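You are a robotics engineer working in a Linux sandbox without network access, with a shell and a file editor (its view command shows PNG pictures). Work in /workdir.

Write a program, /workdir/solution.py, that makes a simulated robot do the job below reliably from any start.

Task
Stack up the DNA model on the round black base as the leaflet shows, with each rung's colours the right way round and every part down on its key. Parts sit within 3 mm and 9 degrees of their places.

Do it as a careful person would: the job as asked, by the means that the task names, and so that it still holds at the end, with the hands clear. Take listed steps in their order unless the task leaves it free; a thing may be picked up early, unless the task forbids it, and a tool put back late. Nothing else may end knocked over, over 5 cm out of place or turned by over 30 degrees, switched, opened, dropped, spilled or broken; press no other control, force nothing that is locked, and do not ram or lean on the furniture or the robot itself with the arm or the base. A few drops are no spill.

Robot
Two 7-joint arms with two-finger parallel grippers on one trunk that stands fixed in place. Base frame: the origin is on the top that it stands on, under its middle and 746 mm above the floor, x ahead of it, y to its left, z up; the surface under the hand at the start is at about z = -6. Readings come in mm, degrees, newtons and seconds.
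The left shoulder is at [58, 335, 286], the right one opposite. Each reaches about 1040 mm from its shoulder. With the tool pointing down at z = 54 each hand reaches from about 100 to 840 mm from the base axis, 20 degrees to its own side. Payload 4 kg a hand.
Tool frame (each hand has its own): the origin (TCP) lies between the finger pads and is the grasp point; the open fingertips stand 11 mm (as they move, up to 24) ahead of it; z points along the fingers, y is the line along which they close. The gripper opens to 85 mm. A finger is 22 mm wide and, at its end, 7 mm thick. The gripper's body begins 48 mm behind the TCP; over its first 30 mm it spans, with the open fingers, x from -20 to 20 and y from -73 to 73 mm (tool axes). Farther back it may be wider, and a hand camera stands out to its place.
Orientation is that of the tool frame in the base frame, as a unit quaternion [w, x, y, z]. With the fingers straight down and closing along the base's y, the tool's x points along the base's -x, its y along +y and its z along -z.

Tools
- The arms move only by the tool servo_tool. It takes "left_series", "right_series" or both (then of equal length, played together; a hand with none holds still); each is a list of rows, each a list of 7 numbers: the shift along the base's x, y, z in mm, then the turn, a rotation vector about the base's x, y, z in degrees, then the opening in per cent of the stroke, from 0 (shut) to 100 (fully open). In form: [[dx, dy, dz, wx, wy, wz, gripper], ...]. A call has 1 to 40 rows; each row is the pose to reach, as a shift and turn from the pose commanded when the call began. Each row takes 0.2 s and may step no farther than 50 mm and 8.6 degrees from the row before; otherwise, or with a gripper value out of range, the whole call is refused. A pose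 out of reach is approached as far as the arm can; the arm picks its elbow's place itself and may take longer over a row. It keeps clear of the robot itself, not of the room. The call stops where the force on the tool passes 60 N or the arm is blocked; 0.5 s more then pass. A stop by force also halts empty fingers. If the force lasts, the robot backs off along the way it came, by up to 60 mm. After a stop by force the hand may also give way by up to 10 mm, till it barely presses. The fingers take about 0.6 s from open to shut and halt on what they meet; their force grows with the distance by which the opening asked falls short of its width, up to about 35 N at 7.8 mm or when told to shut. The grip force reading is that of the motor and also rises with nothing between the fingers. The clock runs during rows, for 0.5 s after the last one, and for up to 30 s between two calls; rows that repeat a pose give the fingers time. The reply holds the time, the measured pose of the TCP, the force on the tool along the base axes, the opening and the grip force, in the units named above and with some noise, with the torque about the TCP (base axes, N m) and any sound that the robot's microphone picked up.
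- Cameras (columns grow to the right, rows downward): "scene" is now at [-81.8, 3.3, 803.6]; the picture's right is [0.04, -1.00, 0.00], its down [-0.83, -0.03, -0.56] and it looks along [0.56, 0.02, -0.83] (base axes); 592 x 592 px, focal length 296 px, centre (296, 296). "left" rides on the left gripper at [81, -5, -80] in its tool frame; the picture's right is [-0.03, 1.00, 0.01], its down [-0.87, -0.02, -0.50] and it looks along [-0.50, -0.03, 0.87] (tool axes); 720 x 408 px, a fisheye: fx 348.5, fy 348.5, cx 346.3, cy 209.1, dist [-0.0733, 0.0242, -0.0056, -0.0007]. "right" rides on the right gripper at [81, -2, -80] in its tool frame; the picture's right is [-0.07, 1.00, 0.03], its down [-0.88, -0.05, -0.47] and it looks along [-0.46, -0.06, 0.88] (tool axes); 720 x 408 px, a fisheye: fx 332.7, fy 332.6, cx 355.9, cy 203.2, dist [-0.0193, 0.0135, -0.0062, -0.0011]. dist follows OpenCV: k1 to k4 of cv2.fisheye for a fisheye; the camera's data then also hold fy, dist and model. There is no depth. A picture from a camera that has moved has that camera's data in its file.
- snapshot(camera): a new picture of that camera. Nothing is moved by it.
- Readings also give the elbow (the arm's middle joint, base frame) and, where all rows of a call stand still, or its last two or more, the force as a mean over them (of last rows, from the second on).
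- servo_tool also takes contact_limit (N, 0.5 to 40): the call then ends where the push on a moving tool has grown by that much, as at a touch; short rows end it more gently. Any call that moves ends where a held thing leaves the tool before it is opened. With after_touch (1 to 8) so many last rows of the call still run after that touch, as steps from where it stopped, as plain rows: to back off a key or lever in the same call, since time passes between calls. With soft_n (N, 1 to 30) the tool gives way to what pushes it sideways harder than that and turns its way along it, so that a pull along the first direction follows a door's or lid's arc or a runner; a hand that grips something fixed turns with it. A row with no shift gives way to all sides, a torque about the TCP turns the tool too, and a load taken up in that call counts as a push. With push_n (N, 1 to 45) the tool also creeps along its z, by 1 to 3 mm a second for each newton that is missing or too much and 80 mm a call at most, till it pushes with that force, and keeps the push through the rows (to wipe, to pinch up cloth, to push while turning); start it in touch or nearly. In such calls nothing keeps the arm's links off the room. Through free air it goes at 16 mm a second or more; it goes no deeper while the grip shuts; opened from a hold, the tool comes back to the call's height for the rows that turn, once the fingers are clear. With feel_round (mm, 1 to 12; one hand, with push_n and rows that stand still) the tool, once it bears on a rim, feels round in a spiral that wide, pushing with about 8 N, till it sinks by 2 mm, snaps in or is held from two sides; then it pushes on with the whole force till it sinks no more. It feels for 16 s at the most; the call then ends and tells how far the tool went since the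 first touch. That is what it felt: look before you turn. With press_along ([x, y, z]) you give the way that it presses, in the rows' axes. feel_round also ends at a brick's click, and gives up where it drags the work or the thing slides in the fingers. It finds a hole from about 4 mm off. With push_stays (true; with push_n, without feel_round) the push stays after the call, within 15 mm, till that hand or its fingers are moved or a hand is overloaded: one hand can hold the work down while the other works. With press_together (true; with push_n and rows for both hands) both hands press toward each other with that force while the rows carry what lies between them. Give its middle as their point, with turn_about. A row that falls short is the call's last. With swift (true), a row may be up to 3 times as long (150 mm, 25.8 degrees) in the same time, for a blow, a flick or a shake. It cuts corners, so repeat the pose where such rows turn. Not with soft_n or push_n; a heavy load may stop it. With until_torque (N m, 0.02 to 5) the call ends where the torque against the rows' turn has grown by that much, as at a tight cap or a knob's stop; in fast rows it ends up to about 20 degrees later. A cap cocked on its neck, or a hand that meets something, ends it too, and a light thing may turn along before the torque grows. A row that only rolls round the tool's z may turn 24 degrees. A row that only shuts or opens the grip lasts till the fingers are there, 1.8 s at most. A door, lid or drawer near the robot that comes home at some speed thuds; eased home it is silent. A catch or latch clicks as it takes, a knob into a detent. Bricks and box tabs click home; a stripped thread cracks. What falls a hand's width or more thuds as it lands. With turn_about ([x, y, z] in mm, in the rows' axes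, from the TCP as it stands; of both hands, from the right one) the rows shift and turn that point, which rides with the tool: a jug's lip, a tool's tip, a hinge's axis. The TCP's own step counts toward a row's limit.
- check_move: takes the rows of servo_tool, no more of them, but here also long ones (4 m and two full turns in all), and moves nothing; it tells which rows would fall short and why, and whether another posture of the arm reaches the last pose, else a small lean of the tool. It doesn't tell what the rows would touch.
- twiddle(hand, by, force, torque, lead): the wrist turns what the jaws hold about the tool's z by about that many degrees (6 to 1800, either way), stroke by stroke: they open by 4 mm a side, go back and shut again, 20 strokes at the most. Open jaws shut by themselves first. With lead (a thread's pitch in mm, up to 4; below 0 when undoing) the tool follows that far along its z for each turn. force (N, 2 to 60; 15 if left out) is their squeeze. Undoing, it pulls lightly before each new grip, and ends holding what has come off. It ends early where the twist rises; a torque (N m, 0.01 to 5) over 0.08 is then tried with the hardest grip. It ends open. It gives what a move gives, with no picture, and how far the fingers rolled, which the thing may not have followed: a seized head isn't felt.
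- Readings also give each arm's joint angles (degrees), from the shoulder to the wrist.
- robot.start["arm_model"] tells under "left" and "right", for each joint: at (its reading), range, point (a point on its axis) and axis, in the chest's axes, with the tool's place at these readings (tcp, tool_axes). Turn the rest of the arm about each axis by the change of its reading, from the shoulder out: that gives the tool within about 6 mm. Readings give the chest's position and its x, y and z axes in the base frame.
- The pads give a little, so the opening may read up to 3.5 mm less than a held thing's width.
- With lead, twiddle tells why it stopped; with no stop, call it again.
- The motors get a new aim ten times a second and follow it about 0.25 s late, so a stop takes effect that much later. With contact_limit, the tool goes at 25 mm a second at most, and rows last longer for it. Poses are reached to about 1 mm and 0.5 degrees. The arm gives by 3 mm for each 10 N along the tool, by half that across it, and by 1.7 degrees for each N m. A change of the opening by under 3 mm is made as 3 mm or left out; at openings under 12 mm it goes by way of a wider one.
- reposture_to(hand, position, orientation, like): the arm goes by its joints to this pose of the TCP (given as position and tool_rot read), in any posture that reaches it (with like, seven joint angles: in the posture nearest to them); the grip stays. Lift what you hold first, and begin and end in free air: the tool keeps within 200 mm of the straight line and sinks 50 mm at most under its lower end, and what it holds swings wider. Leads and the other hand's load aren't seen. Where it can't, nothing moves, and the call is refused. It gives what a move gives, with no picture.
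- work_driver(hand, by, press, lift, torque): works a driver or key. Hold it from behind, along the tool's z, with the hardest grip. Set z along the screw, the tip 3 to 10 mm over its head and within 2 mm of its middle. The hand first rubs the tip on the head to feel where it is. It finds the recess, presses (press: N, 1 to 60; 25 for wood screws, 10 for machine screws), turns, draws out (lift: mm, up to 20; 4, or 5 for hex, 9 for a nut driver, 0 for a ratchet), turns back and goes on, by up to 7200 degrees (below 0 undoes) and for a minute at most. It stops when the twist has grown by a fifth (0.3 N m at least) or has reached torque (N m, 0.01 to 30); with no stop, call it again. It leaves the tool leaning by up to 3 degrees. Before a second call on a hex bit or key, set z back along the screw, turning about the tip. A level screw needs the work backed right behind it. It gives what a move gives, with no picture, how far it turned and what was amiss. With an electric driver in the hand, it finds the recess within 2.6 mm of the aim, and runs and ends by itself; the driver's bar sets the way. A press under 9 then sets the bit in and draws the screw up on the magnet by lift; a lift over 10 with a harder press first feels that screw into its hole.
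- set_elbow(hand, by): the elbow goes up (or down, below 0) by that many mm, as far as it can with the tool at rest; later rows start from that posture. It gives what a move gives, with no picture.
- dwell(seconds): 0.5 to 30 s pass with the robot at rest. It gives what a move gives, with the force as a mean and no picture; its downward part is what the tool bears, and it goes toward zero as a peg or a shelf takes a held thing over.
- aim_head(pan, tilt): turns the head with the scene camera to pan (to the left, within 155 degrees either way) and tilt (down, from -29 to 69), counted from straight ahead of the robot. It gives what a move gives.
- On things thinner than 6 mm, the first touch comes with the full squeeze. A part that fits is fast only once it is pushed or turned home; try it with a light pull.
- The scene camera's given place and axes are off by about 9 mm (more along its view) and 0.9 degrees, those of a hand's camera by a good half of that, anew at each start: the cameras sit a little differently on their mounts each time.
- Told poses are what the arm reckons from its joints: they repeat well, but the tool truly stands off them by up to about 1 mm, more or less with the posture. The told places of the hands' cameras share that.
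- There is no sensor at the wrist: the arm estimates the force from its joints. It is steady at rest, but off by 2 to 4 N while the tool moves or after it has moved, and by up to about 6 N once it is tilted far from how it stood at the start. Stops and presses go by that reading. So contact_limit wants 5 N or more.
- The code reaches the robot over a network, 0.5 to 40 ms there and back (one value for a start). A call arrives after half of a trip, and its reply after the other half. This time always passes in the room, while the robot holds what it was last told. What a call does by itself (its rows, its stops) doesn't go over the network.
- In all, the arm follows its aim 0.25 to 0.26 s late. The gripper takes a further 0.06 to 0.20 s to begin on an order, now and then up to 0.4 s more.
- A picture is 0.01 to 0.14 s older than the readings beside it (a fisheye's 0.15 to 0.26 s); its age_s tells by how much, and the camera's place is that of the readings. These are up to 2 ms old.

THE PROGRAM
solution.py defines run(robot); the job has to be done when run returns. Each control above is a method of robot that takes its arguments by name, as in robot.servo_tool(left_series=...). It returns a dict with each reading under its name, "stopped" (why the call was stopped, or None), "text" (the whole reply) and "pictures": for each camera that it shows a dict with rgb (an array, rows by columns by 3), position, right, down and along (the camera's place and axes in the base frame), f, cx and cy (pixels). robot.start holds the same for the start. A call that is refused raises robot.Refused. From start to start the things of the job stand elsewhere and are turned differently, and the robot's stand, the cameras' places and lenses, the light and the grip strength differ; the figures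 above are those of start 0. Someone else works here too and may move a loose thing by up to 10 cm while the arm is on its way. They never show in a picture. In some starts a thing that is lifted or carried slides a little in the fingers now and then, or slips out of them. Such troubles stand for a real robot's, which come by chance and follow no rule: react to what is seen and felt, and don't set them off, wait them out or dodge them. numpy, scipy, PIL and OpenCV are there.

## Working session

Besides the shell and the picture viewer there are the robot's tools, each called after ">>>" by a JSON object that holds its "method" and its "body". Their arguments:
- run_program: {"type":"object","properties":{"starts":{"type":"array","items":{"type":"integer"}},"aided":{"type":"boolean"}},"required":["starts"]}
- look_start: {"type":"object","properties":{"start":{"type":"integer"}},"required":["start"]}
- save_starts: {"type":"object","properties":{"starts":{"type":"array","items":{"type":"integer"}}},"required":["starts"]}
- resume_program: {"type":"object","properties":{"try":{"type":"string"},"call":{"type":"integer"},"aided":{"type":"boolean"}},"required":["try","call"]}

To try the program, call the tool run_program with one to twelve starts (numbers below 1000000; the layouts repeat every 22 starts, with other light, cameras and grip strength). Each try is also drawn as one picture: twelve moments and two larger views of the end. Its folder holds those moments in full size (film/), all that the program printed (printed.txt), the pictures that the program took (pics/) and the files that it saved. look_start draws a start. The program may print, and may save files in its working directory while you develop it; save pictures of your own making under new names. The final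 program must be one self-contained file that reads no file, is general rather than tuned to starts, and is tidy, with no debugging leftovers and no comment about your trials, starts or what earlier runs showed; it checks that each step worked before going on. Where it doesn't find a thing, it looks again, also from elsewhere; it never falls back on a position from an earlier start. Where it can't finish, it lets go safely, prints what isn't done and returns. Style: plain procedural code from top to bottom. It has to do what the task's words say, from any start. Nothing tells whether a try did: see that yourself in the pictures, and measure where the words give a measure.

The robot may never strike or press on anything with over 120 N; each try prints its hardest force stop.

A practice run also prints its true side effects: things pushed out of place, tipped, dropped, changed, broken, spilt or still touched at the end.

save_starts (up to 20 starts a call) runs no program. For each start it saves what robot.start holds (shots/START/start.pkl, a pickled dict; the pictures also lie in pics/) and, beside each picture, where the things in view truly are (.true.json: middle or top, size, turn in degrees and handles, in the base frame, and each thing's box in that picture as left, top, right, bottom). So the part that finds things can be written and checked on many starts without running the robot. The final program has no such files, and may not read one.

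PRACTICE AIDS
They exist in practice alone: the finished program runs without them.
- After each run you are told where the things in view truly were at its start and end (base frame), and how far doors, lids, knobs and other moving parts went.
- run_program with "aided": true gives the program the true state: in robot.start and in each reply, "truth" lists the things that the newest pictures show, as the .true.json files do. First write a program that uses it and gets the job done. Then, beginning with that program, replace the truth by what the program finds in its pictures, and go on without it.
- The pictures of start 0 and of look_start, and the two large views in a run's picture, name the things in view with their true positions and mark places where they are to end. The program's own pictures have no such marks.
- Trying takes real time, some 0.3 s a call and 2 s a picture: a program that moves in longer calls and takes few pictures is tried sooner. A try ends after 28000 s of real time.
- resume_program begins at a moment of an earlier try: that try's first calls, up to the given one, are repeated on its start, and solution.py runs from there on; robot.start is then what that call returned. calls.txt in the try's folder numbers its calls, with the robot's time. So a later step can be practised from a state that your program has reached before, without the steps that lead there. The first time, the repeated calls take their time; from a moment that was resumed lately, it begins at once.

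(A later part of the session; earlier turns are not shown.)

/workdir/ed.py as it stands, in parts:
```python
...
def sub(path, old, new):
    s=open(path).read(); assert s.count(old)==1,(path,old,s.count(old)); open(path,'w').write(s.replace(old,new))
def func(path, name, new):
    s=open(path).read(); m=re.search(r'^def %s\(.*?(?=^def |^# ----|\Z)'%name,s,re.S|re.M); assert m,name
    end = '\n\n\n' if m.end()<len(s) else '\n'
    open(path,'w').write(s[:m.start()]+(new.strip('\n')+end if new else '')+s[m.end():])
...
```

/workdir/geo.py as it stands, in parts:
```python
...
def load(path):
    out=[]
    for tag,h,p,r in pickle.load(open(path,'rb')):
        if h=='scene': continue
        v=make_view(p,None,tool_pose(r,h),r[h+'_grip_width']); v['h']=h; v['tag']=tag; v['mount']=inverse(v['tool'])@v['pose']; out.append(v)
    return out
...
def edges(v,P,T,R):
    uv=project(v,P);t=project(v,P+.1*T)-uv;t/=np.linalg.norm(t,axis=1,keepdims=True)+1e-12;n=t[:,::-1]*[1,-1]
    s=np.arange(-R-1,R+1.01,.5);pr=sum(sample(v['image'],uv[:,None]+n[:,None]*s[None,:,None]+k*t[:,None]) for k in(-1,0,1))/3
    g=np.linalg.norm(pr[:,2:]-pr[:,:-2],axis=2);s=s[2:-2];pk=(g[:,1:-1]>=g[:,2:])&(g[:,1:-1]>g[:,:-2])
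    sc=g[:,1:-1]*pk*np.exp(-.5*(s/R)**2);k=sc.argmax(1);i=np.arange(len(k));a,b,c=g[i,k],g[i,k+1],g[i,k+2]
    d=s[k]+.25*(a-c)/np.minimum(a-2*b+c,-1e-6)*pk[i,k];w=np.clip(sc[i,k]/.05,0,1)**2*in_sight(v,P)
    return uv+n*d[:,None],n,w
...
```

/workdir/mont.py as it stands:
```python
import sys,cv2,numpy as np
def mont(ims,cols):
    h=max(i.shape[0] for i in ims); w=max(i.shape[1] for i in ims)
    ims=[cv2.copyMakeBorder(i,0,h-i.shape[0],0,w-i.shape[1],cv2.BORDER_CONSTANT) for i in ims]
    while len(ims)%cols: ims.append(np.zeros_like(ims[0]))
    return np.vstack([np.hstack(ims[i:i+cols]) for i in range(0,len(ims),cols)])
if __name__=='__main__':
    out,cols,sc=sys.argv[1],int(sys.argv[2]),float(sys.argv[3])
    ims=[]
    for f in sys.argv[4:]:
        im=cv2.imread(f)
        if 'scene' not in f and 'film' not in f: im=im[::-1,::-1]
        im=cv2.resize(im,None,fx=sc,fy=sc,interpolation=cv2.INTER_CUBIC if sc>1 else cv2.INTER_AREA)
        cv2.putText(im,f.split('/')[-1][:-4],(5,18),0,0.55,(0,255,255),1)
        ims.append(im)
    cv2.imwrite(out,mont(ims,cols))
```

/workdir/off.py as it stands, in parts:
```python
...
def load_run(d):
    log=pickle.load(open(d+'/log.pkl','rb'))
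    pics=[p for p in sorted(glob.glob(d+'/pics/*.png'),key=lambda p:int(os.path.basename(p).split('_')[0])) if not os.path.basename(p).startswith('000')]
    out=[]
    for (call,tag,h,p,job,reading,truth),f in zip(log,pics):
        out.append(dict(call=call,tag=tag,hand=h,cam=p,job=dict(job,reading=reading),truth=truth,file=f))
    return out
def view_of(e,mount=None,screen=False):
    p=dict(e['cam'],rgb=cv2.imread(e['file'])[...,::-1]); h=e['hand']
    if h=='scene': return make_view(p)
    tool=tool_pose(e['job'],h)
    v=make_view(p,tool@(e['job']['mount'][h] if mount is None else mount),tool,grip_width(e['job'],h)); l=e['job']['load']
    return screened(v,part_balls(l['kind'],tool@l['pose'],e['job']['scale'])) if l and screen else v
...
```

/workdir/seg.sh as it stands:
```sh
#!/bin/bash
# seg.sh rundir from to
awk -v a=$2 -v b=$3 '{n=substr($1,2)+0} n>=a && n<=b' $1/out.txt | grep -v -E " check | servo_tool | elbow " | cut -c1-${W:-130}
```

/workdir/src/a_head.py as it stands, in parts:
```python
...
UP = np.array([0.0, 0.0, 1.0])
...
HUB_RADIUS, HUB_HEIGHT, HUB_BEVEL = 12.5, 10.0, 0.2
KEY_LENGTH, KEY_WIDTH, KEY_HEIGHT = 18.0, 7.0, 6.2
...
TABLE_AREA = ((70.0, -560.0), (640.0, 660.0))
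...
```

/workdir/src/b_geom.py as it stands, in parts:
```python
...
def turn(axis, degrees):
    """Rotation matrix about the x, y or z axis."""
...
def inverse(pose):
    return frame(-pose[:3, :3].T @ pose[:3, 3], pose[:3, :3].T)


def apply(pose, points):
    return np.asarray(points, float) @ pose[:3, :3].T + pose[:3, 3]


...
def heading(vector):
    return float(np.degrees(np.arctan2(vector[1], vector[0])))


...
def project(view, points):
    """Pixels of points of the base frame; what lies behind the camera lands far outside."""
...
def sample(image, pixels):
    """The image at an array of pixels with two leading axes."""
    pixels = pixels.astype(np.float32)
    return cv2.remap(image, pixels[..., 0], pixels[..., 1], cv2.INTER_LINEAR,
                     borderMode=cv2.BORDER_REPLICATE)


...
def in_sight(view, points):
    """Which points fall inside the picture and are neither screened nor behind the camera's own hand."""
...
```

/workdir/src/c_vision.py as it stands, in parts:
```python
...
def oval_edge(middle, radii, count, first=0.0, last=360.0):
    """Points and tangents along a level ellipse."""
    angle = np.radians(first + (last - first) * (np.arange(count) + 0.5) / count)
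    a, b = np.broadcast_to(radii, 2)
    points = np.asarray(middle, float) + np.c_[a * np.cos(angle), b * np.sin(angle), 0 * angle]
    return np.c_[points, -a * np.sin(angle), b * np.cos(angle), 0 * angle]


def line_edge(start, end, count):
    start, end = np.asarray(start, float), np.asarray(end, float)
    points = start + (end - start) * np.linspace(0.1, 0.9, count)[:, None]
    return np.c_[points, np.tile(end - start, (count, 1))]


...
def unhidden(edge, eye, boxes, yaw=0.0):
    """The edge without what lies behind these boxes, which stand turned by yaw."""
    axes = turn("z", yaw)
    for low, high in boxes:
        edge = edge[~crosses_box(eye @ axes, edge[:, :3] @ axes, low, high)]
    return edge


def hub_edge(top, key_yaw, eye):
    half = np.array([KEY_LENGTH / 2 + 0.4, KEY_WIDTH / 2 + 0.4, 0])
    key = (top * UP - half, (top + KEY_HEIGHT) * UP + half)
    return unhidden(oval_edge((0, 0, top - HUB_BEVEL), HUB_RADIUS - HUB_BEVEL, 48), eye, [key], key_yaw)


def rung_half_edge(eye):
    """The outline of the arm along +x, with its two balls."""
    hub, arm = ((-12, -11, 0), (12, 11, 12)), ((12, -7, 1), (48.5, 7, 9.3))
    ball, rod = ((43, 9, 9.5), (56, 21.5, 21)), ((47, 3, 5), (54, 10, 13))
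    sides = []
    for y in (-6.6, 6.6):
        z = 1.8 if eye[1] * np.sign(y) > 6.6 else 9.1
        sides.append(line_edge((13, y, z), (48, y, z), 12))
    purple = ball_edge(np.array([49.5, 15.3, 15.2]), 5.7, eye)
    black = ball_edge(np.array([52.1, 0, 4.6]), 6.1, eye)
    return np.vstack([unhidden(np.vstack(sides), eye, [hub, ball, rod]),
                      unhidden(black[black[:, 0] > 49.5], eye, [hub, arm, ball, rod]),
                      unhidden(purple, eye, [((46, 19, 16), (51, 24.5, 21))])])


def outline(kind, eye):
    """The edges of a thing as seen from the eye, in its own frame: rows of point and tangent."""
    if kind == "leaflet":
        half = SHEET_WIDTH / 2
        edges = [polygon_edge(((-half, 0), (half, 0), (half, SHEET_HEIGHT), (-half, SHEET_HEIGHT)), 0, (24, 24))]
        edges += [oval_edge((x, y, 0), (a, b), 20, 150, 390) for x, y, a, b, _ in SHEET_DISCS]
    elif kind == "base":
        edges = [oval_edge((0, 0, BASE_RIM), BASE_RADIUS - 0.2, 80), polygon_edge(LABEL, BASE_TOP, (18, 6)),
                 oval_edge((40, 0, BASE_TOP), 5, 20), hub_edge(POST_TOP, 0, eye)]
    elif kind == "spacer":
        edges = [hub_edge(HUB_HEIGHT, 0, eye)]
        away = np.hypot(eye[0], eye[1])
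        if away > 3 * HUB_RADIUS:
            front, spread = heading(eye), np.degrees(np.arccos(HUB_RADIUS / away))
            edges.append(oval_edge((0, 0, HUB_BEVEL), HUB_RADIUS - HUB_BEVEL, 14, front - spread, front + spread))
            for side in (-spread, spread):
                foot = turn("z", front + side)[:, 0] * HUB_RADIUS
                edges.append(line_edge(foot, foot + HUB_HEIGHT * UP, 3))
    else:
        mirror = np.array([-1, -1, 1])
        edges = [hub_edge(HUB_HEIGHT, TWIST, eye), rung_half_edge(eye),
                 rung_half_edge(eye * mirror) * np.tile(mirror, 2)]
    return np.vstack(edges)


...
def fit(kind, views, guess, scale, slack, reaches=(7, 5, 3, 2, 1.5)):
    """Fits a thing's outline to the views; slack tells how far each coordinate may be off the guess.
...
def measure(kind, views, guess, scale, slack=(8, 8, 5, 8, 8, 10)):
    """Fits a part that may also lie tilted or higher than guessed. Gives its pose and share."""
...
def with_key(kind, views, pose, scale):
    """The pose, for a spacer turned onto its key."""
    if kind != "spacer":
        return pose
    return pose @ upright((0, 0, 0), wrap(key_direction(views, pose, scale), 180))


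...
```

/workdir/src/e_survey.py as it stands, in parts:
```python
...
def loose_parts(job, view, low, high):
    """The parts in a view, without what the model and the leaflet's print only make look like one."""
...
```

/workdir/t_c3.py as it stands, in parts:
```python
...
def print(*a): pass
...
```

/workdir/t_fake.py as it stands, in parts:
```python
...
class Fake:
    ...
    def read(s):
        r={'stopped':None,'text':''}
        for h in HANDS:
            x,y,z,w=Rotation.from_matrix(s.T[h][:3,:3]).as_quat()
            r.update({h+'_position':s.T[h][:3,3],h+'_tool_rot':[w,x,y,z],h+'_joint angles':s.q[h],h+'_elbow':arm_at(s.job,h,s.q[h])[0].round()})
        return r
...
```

View /workdir/v/a.png

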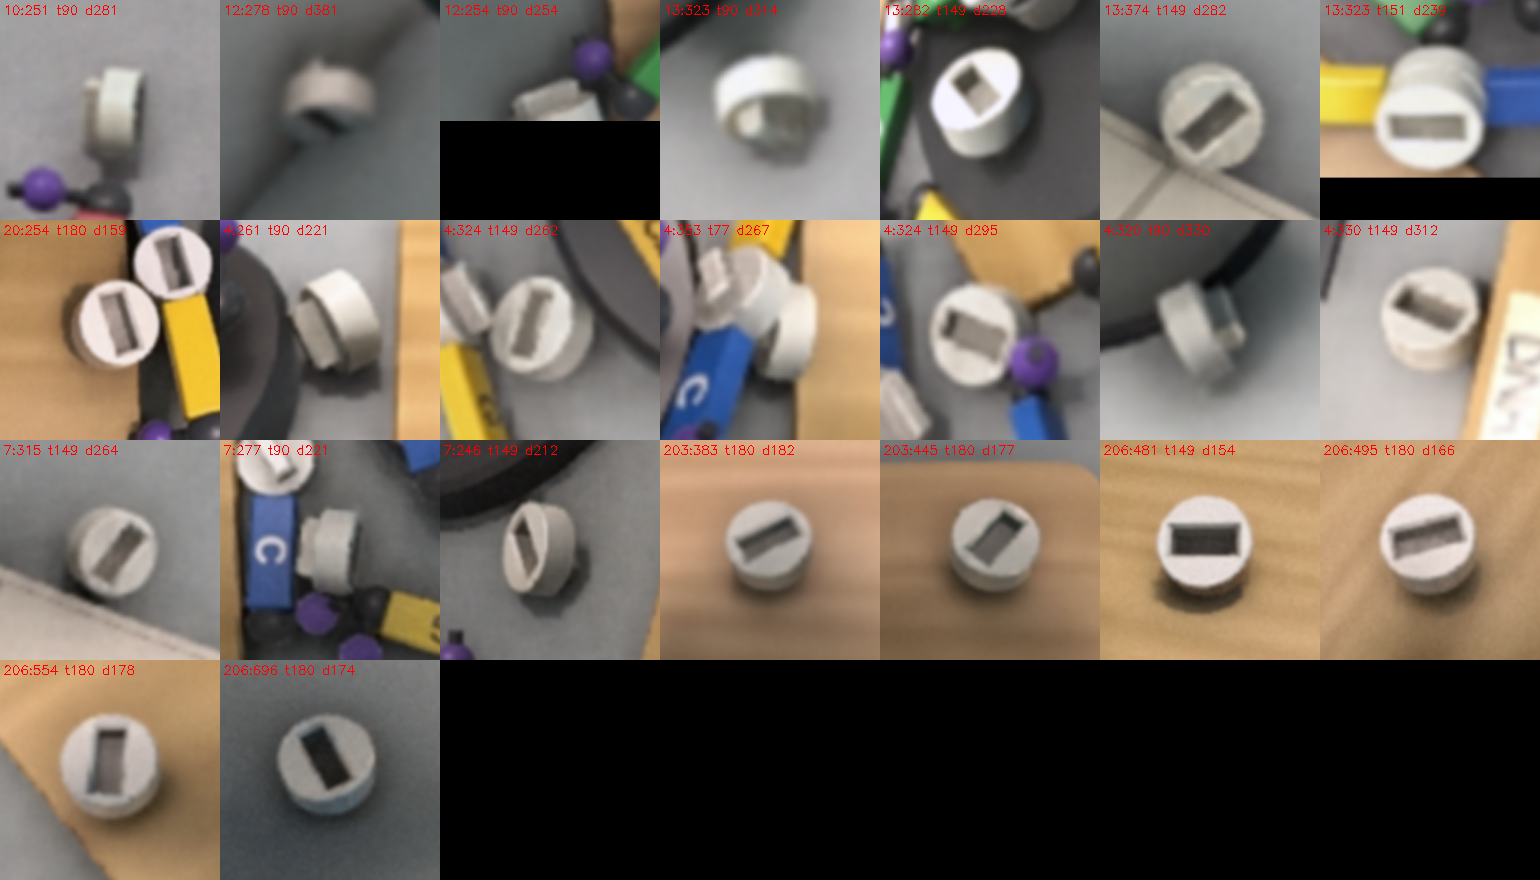

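```bash
cd /workdir && python3 show6.py rung 45 180 70 1; cat dev/front.py | head -30; cat t_fake.py | head -60
```

```text
np.set_printoptions(suppress=True,linewidth=200)
def run(robot):
    job = new_job(robot); JOB.append(job)
    print(clear_the_view(job), job["middle"], job["scale"])
    for hand in HANDS:
        print(calibrate(job, hand))
    leads = read_leaflet(job); print(leads)
    job["order"] = building_order(leads)
    survey(job)
    print([b.round().tolist() for b in job["boards"]])
    look(job, "left")
    print("END", len(job["parts"]), parts_missing(job), leads == "green yellow blue red red yellow green blue".split())
# replays the snapshot poses of a run on a kinematic fake robot
import off
from off import *
import sys,time
np.set_printoptions(suppress=True,linewidth=200,precision=1)
class Fake:
    class Refused(Exception): pass
    def __init__(s,st): s.start=st; s.q={h:np.array(st[h+'_joint angles']) for h in HANDS}; s.worst=dict.fromkeys(HANDS,0); s.n=0
    def read(s):
        r={'stopped':None,'text':''}
        for h in HANDS:
            x,y,z,w=Rotation.from_matrix(s.T[h][:3,:3]).as_quat()
            r.update({h+'_position':s.T[h][:3,3],h+'_tool_rot':[w,x,y,z],h+'_joint angles':s.q[h],h+'_elbow':arm_at(s.job,h,s.q[h])[0].round()})
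        return r
    def servo_tool(s,**k):
        h=list(k)[0][:-7]; T0=s.T[h]
        for row in k[h+'_series']:
            T=nudged(T0,np.array(row[:6])); ch=difference(T,s.T[h])
            for i in range(4):
                e,p,J=arm_at(s.job,h,s.q[h]); c=ch/4; c[:3]=(T[:3,3]-p)/(4-i); s.q[h]=s.q[h]+np.linalg.pinv(J)@c
            s.T[h]=T
            if s.on: s.worst[h]=max(s.worst[h],round(abs(e[1])))
        return s.read()
    def set_elbow(s,hand,by):
        s.job['reading']=s.read(); z=arm_at(s.job,hand,s.q[hand])[0][2]+by
        s.q[hand]=min(nearby_postures(s.job,hand),key=lambda q:abs(arm_at(s.job,hand,q)[0][2]-z)+.05*np.linalg.norm(q-s.q[hand])); return s.read()
    def reposture_to(s,hand,position,orientation,like):
        s.n+=1; q=np.array(like); w,x,y,z=orientation; T=frame(position,Rotation.from_quat([x,y,z,w]).as_matrix())
        import t_ik
        for _ in range(6):
            _,_,P=t_ik.arm_at(s.start['arm_model'][hand],q); q=q+np.linalg.pinv(arm_at(s.job,hand,q)[2])@difference(T,P)
        for f in np.linspace(0,1,6):
            if s.on: s.worst[hand]=max(s.worst[hand],round(abs(arm_at(s.job,hand,s.q[hand]*(1-f)+f*q)[0][1])))
        s.q[hand]=q; s.T[hand]=T; return s.read()
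    def aim_head(s,**k): raise StopIteration
if not os.environ.get('V'): off.print=lambda *a:None
for d in sys.argv[1:]:
    n=int(d.split('start')[1]); F=Fake(pickle.load(open('shots/%d/start.pkl'%n,'rb'))); job=F.job=new_job(F); F.T=dict(job['aim']); R=load_run(d); t=time.time(); F.on=True
    try: clear_the_view(job)
    except StopIteration: pass
    first=dict(F.worst),F.n; F.worst=dict.fromkeys(HANDS,0)
    for e in R:
        if e['hand']!='scene': job['level']=e['job']['level']; travel(job,e['hand'],tool_pose(e['job'],e['hand']))
    print(d,'alcove',round(job['alcove']),[round(F.start[h+'_elbow'][1]) for h in HANDS],first,F.worst,F.n,round(time.time()-t))
```

View /workdir/v/a.png

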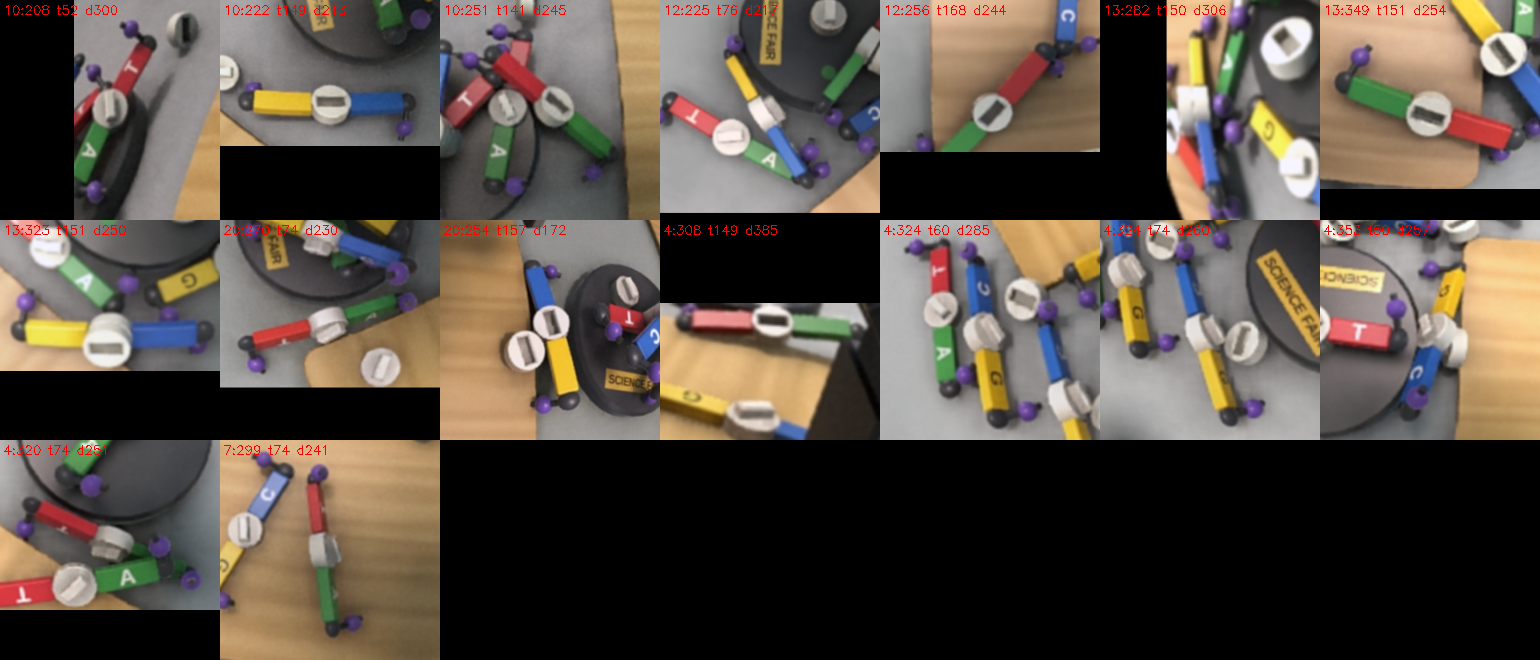

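```bash
cd /workdir && ./seg.sh runs/016_start207 467 500 | cut -c1-260; sed -n '484,494p' runs/016_start207/calls.txt | cut -c1-200; python3 - <<'E'
from off import *
np.set_printoptions(suppress=True,linewidth=200,precision=1)
L=load_run('runs/016_start207')
for e in L:
    if 467<e['call']<500 or 273<e['call']<305:
        r=e['job']['reading']; h=e['hand']
        if h=='right': print(e['call'],h,r[h+'_position'],r[h+'_elbow'],r[h+'_joint angles'])
for e in L:
    if 249<e['call']<330:
        v=view_of(e); p=np.array([57,-220,2.]); s=in_sight(v,p[None])[0]
        if s: print(e['call'],e['tag'][1],round(np.linalg.norm(v['pose'][:3,3]-p)),[(q['pose'][:3,3].round(),round(q['share'],2)) for q in loose_parts(e['job'],v,p[:2]-60,p[:2]+60)])
E
python3 -c "
import pickle;s=pickle.load(open('/workdir/shots/9/start.pkl','rb'));print(s['arm_model']['right']['range'])"
```

```text
@467    survey 0 3 True
@477    risk right 11 [ 26.  43.  61.  80. 100.  -2.  -6.  -8.  -9. -10. -11.]
@479    reposture right [ -7.  14. -15.  48.   5.  94.  -2.] [155.0, -348.1, 694.9] -> [ 38.  17.  61.  50. -24.  97.  14.] [164.2
@485    risk right 91 [117. 141. 159. 174. 194. 214. 233.  71.  54.  41.  29.  18.   9.   5.   7.  13.  25.]
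@487    reposture right [ 84.  -1.  41. 134.   1.  46. -44.] [66.9, -334.2, 707.1] -> [ 84.  -1.  41. 134.   1.  46. -44.] [65.9, 
@487    risk right 89 [114. 138. 156. 173. 193. 214. 233.  68.  52.  39.  28.  17.   9.   5.   7.  14.  26.]
@489    reposture right [ 84.  -0.  41. 134.   0.  46. -43.] [67.0, -329.9, 707.1] -> [ 84.  -1.  41. 134.   1.  46. -44.] [66.0, 
@489    risk right 89 [114. 138. 157. 173. 193. 214. 233.  68.  52.  39.  28.  17.   9.   5.   8.  14.  26.]
@491    reposture right [ 84.  -0.  41. 134.   0.  47. -43.] [66.9, -331.2, 707.0] -> [ 98.  -2.  55. 135.   2.  46. -45.] [69.0, 
@492    ! right [-1.4 34.8 -2.1 -1.3  0.   0.7] stopped in row 4 (right hand): the arm was blocked; the commanded pose is now the 
@492    risk right 70 [ 93. 121. 149. 174. 190. 196.  54.  43.  34.  27.  21.  15.  10.   5.   9.  17.]
@494    reposture_to ['the right upper arm leant on something, up to 5 N']
@494    reposture right [ 91. -11.  54. 140.  13.  48. -46.] [70.1, -405.8, 700.1] -> [  4.  -5. -24. 138.  -1.  47. -26.] [23.0, 
@496    reposture right [  4.  -5. -24. 138.  -1.  47. -26.] [24.1, -338.0, 705.0] -> [-51. -13. -66. 137. -14.  49.  -4.] [-10.0,
@499    survey 1 3 True
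@499    risk right 60 [ 48.  35.  22.   9.  10.  25.  41.  58.  78. 101.  74. -19. -18. -18. -17.]
484 786.1 s servo_tool
485 786.2 s snapshot
486 787.6 s servo_tool
487 792.0 s reposture_to
488 793.3 s servo_tool
489 797.5 s reposture_to
490 798.8 s servo_tool
491 802.9 s reposture_to
492 804.3 s servo_tool
493 805.5 s servo_tool
494 810.3 s reposture_to
282 right [226.6, 39.3, 180.5] [150.0, -202.0, 676.0] [57.1, 22.0, -11.1, 105.0, 4.8, 53.6, -70.2]
284 right [226.9, -66.0, 180.5] [117.8, -274.2, 699.1] [48.1, 11.2, -10.5, 120.8, 2.4, 48.3, -60.0]
286 right [227.1, -170.2, 180.2] [65.9, -331.9, 707.0] [37.9, 0.6, -5.8, 133.1, 0.3, 46.2, -43.7]
290 right [225.9, -275.4, 180.2] [3.9, -332.0, 703.0] [-4.2, -7.3, -19.2, 139.6, -3.2, 47.8, -12.6]
481 right [226.3, 39.2, 179.7] [61.0, -158.0, 669.9] [92.0, 23.5, 35.9, 106.5, -16.3, 55.0, -48.9]
483 right [226.4, -65.6, 180.0] [67.0, -240.9, 696.9] [90.1, 11.7, 38.1, 122.3, -9.3, 48.6, -46.3]
485 right [227.0, -170.7, 180.6] [66.9, -334.2, 707.1] [84.5, -1.0, 41.1, 134.4, 1.2, 46.2, -44.2]
499 right [227.4, -275.2, 180.3] [-10.8, -255.0, 694.0] [-50.8, -13.5, -54.9, 138.9, -14.2, 49.8, 5.9]
271 survey 378 [(array([  61., -218.,   -2.]), 0.98)]
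273 survey 362 [(array([  61., -220.,   -2.]), 0.97)]
282 survey 446 [(array([  60., -218.,   -2.]), 0.87)]
286 survey 368 [(array([  62., -220.,   -2.]), 0.97)]
290 survey 369 [(array([  62., -221.,   -2.]), 0.96)]
298 survey 543 [(array([  63., -214.,   -2.]), 0.98)]
[[-175.0, 175.0], [-126.0, 126.0], [-175.0, 175.0], [2.0, 145.0], [-175.0, 175.0], [-117.0, 117.0], [-175.0, 175.0]]
```

```bash
cd /workdir && python3 - <<'E'
import cv2,glob
f=sorted(glob.glob('runs/016_start207/film/*'));print(f[-3:])
im=cv2.imread('runs/016_start207/film.png');print(im.shape)
h=im.shape[0]; cv2.imwrite('v/a.png',im[int(h*.58):])
E
```

```text
['runs/016_start207/film/09_1042s.png', 'runs/016_start207/film/10_1283s.png', 'runs/016_start207/film/11_1520s.png']
(1000, 1280, 3)
```

View /workdir/v/a.png

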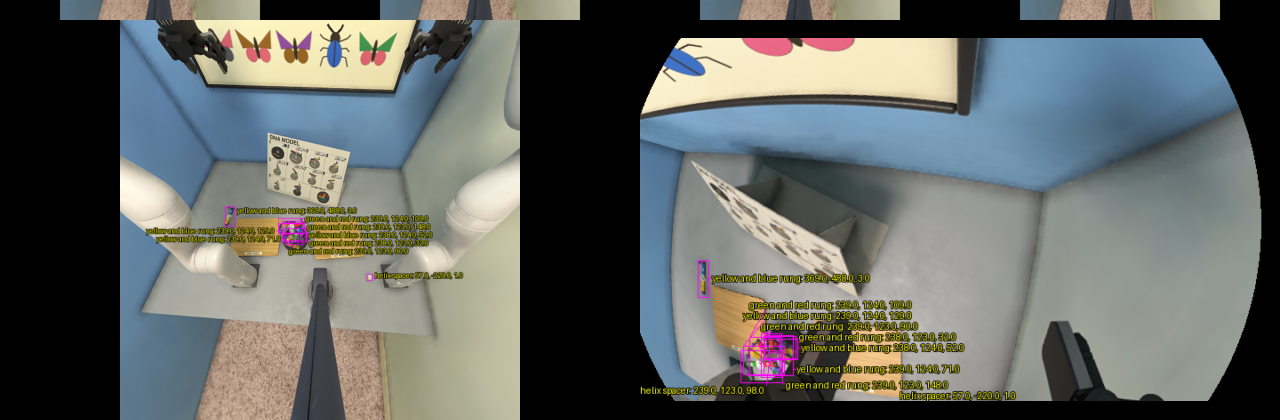

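```bash
cd /workdir && python3 - <<'E'
import glob,re
for f in sorted(glob.glob('runs/01[346]*/out.txt')):
    L=open(f).read().split('\n'); out=[]
    for i,l in enumerate(L):
        w=l.split()
        if len(w)>3 and w[1]=='risk':
            nxt=L[i+1].split()
            if nxt[1]!='reposture':
                if int(w[3])>25: out.append(w[0]+':'+w[3])
            elif float(nxt[-2] if nxt[-1]=='None' else 0)>15: out.append(w[0]+':'+w[3]+'F'+nxt[-2])
    if out: print(f[5:-8],' '.join(out))
E
cat t_all.py
```

```text
014_start101 @309:61F22.1
014_start102 @585:29 @710:29
016_start207 @452:13F22.6 @454:13F22.6 @456:13F22.6 @485:91F79.0 @487:89F79.1 @489:89F93.7 @492:70 @600:18F22.7 @602:18F22.7 @604:18F22.7 @734:17F22.7 @736:16F22.7 @738:16F22.7 @866:17F22.7 @868:17F22.7 @870:18F22.7
from t_plan import *
def job_of(n):
    st=pickle.load(open('shots/%d/start.pkl'%n,'rb'))
    class Rb: start=st
    job=new_job(Rb); T={}
    for f in glob.glob('shots/%d/pics/*.true.json'%n):
        t=json.load(open(f))
        for x in (t if isinstance(t,list) else t['things']): T[(x['name'],tuple(x['centre']))]=x
    T=list(T.values()); zs=[t['foot_top_z'][0] for t in T if 'rung' in t['name'] or 'spacer' in t['name']]
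    job['table']=max(zs)-8; overview(job,st['pictures']['scene'])
    s=job['scale']=[t for t in T if 'rung' in t['name']][0]['size'][0]/117
    B=find_base(make_view(st['pictures']['scene']),*TABLE_AREA,job['table'],[s])[0]
    job['base']={h:B for h in HANDS}; job['middle']=B[:2,3]; job['alcove']=B[1,3]
    job['order']=building_order('green yellow blue red red yellow green blue'.split())
    for t in T:
        if 'rung' in t['name'] or 'spacer' in t['name']:
            k='spacer' if 'spacer' in t['name'] else 'green' if 'green' in t['name'] else 'blue'
            job['parts'].append(dict(kind=k,pose=upright((*t['centre'][:2],t['centre'][2]-(8 if k=='spacer' else 10.3)*s),t['yaw']+180*(k=='blue'))))
    job['boards']=find_boards(job,[make_view(st['pictures']['scene'])])
    return job
if __name__=='__main__':
  for n in map(int,sys.argv[1:]):
    try: job=job_of(n)
    except Exception as e: print(n,repr(e)); continue
    N=len(job['parts']); o=sim(job)
    print(n,N,' '.join(w for w in o.split() if not(w[1:2]==':' and int(w[2:].split('/')[0])<40)),flush=True)
```

```bash
cd /workdir && cp -r src src_bak_016
cat > t_pock.py <<'E'
from off import *
import off,sys
off.print=lambda *a:None
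np.set_printoptions(suppress=True,linewidth=200,precision=2)
data=[]
for d in sorted(glob.glob('runs/01[346]*')):
    L=load_run(d)
    for a,b in zip(L,L[1:]):
        if a['tag'][:3]==b['tag'][:3]==['look','stereo_pair','measure_loose'] and b['call']-a['call']<=2:
            views=[view_of(a),view_of(b)]; s=a['job']['scale']
            mid=(apply(views[0]['tool'],(0,0,24))+apply(views[1]['tool'],(0,0,24)))/2
            ts=[t for t in b['truth'] if 'spacer' in t['name'] and np.linalg.norm(np.array(t['centre'][:2])-mid[:2])<12]
            if not ts: continue
            t=ts[0]; p=min(a['job']['parts'],key=lambda p:np.linalg.norm(p['pose'][:2,3]-t['centre'][:2]))
            pose,share=measure('spacer',views,p['pose'],s)
            if share<.55: continue
            pose,_=fit('spacer',views,with_key('spacer',views,pose,s),s,(3,3,3,8,8,3),(3,2,1.5))
            x,y=np.meshgrid(np.arange(-13,13.01,.5),np.arange(-13,13.01,.5),indexing='ij')
            P=apply(pose,np.dstack([x,y,0*x+HUB_HEIGHT])*s)
            data.append((d,b['call'],t['tilt'],[sample(v['image'],project(v,P)) for v in views],[apply(inverse(pose),v['pose'][:3,3]) for v in views]))
pickle.dump(data,open('pock.pkl','wb')); print(len(data),sum(x[2]>90 for x in data))
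E
time python3 t_pock.py
```

```text
241 6
real	1m8.644s
user	0m53.515s
sys	0m1.989s
```

```bash
cd /workdir && cat > t_pock2.py <<'E'
import pickle,numpy as np,cv2
from mont import mont
np.set_printoptions(suppress=True,linewidth=200,precision=2)
D=pickle.load(open('pock.pkl','rb'))
x,y=np.meshgrid(np.arange(-13,13.01,.5),np.arange(-13,13.01,.5),indexing='ij')
def s1(p):
    g=p.mean(2); return np.median(g[(abs(x)<7)&(abs(y)<3)])/np.median(g[(np.hypot(x,y)<10.5)&(abs(y)>6)])
def s2(p):
    g=p.mean(2); return np.percentile(g[(abs(x)<7)&(abs(y)<3)],80)/min(np.median(g[(np.hypot(x,y)<10.5)&(k*y>6)]) for k in(-1,1))
for f in (s1,s2):
    S=np.array([[f(p) for p in d[3]] for d in D]); up=np.array([d[2]>90 for d in D])
    print(f.__name__,'over',S[up].ravel(),'upright single',np.sort(S[~up].ravel())[:12],'mean',np.sort(S[~up].mean(1))[:12])
o=np.argsort(S.mean(1))[:20]
cv2.imwrite('v/a.png',mont([cv2.resize((np.clip(p,0,1)*255).astype(np.uint8)[...,::-1],(106,106)) for i in o for p in D[i][3]],10))
E
python3 t_pock2.py
```

```text
s1 over [0.43 0.58 0.46 0.46 0.21 0.27 0.23 0.24 0.43 0.42 0.5  0.22] upright single [0.45 0.46 0.49 0.5  0.5  0.51 0.53 0.53 0.53 0.54 0.54 0.54] mean [0.51 0.53 0.62 0.63 0.63 0.65 0.65 0.66 0.66 0.66 0.67 0.67]
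s2 over [0.54 0.77 0.53 0.63 0.25 0.42 0.27 0.26 0.51 0.58 0.57 0.24] upright single [0.64 0.64 0.72 0.75 0.87 0.88 0.89 0.9  0.91 0.92 0.92 0.93] mean [0.64 0.87 0.89 0.9  0.94 0.97 1.   1.01 1.01 1.02 1.03 1.03]
```

View /workdir/v/a.png

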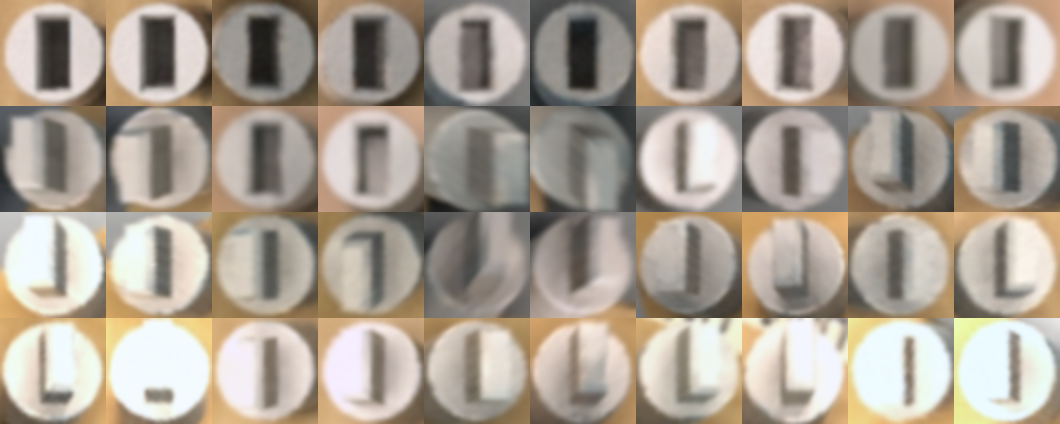

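```bash
cd /workdir && cat > t_pock2.py <<'E'
import pickle,numpy as np,cv2
np.set_printoptions(suppress=True,linewidth=200,precision=2)
D=pickle.load(open('pock.pkl','rb'))
x,y=np.meshgrid(np.arange(-13,13.01,.5),np.arange(-13,13.01,.5),indexing='ij')
R=[]
for d in D:
  for p,eye in zip(d[3],d[4]):
    g=p.mean(2); sl=eye[:2]/(eye[2]-13); c=-3.1*sl
    line=np.median(g[(abs(x-c[0])<4)&(abs(y-c[1])<.3)])
    ring=np.median(g[(abs(np.hypot(x,y)-10.5)<.3)])
    R.append((d[2]>90,abs(sl[1]),line/ring))
R=np.array(R)
print(R[R[:,0]>0][:,1:].T)
U=R[R[:,0]==0]; print(U[np.argsort(U[:,2])[:16],1:].T); print((U[:,1]>.8).mean())
E
python3 t_pock2.py
```

```text
[[0.56 0.37 0.57 0.57 0.26 0.34 0.33 0.33 0.43 0.55 0.41 0.1 ]
 [0.36 0.58 0.42 0.37 0.21 0.32 0.23 0.24 0.36 0.35 0.4  0.22]]
[[0.47 1.4  0.39 0.62 1.   0.46 0.38 0.89 0.35 0.71 0.32 1.14 0.51 0.33 0.7  0.8 ]
 [0.83 0.85 0.87 0.88 0.89 0.92 0.92 0.93 0.94 0.94 0.94 0.94 0.95 0.95 0.95 0.95]]
0.029787234042553193
```

```bash
cd /workdir && cat ed.py && cat > e1.py <<'E'
from ed import *
func(C,'hub_edge','''def hub_edge(top, key_yaw, eye):
    """The rim of that face of a hub which is turned to the eye."""
    if eye[2] < top / 2:
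        return oval_edge((0, 0, HUB_BEVEL), HUB_RADIUS - HUB_BEVEL, 48)
    half = np.array([KEY_LENGTH / 2 + 0.4, KEY_WIDTH / 2 + 0.4, 0])
    key = (top * UP - half, (top + KEY_HEIGHT) * UP + half)
    return unhidden(oval_edge((0, 0, top - HUB_BEVEL), HUB_RADIUS - HUB_BEVEL, 48), eye, [key], key_yaw)


def flank_edge(eye):
    """The sides of a hub and the near half of its other rim."""
    away = np.hypot(eye[0], eye[1])
    if away < 3 * HUB_RADIUS:
        return np.zeros((0, 6))
    front, spread = heading(eye), np.degrees(np.arccos(HUB_RADIUS / away))
    height = HUB_BEVEL if eye[2] > HUB_HEIGHT / 2 else HUB_HEIGHT - HUB_BEVEL
    density = 1 if abs(eye[2]) > 0.6 * away else 2
    feet = [turn("z", front + side)[:, 0] * HUB_RADIUS for side in (-spread, spread)]
    return np.vstack([oval_edge((0, 0, height), HUB_RADIUS - HUB_BEVEL, 14 * density, front - spread, front + spread)]
                     + [line_edge(foot, foot + HUB_HEIGHT * UP, 3 * density) for foot in feet])
''')
sub(C,'''        z = 1.8 if eye[1] * np.sign(y) > 6.6 else 9.1''','''        z = 1.8 if (eye[1] * np.sign(y) > 6.6) == (eye[2] > 5) else 9.1''')
sub(C,'''        edges = [hub_edge(HUB_HEIGHT, 0, eye)]
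        away = np.hypot(eye[0], eye[1])
        if away > 3 * HUB_RADIUS:
            front, spread = heading(eye), np.degrees(np.arccos(HUB_RADIUS / away))
            edges.append(oval_edge((0, 0, HUB_BEVEL), HUB_RADIUS - HUB_BEVEL, 14, front - spread, front + spread))
            for side in (-spread, spread):
                foot = turn("z", front + side)[:, 0] * HUB_RADIUS
                edges.append(line_edge(foot, foot + HUB_HEIGHT * UP, 3))
''','''        edges = [hub_edge(HUB_HEIGHT, 0, eye), flank_edge(eye)]
''')
E
python3 e1.py; cat > t_rest.py <<'E'
# rest poses of a rung from its convex hull
import numpy as np
from scipy.spatial import ConvexHull
from scipy.spatial.transform import Rotation as R
np.set_printoptions(suppress=True,precision=1)
rng=np.random.default_rng(0); U=rng.normal(size=(3000,3)); U/=np.linalg.norm(U,axis=1)[:,None]
a=np.linspace(0,2*np.pi,200); P=[np.c_[12.5*np.cos(a),12.5*np.sin(a),0*a+z] for z in(0,10)]
for s in(1,-1):
    m=np.array([s,s,1]); P+=[(U*5.7+[49.5,15.3,15.2])*m,(U*6.1+[52.1,0,4.8])*m,(U*2+[48.3,22.5,19])*m]
P.append(np.array([(x,y,16.2) for x in(-8,8) for y in(-2.5,2.5)])@R.from_euler('z',36,degrees=True).as_matrix().T)
P=np.vstack(P); H=ConvexHull(P); c=np.array([0,0,7.3])
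for s,e in zip(H.simplices,H.equations):
    q=c-e[:3]*(e[:3]@c+e[3]); w=np.linalg.lstsq(np.vstack([P[s].T,np.ones(3)]),np.r_[q,1],rcond=None)[0]
    if w.min()>0:
        up=-e[:3]; print('tilt',np.degrees(np.arccos(up[2])).round(),'roll',np.degrees(np.arctan2(up[1],up[2])).round(),'pitch',np.degrees(-np.arcsin(up[0])).round(),'h',round(-(e[:3]@[0,0,5]+e[3]),1))
E
python3 t_rest.py
```

```text
import re
def sub(path, old, new):
    s=open(path).read(); assert s.count(old)==1,(path,old,s.count(old)); open(path,'w').write(s.replace(old,new))
def func(path, name, new):
    s=open(path).read(); m=re.search(r'^def %s\(.*?(?=^def |^# ----|\Z)'%name,s,re.S|re.M); assert m,name
    end = '\n\n\n' if m.end()<len(s) else '\n'
    open(path,'w').write(s[:m.start()]+(new.strip('\n')+end if new else '')+s[m.end():])
A,B,C,D,E,F,G=['src/'+n+'.py' for n in 'a_head b_geom c_vision d_motion e_survey f_plan g_task'.split()]
tilt 6.0 roll -6.0 pitch 0.0 h 6.3
tilt 179.0 roll -179.0 pitch -0.0 h 16.0
tilt 147.0 roll 149.0 pitch 11.0 h 15.9
tilt 179.0 roll 179.0 pitch 0.0 h 16.0
tilt 2.0 roll 2.0 pitch -0.0 h 6.3
tilt 75.0 roll 75.0 pitch 8.0 h 13.4
tilt 2.0 roll -2.0 pitch 0.0 h 6.3
tilt 147.0 roll -149.0 pitch -11.0 h 15.9
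tilt 6.0 roll 6.0 pitch -0.0 h 6.3
tilt 75.0 roll -75.0 pitch -8.0 h 13.4
```

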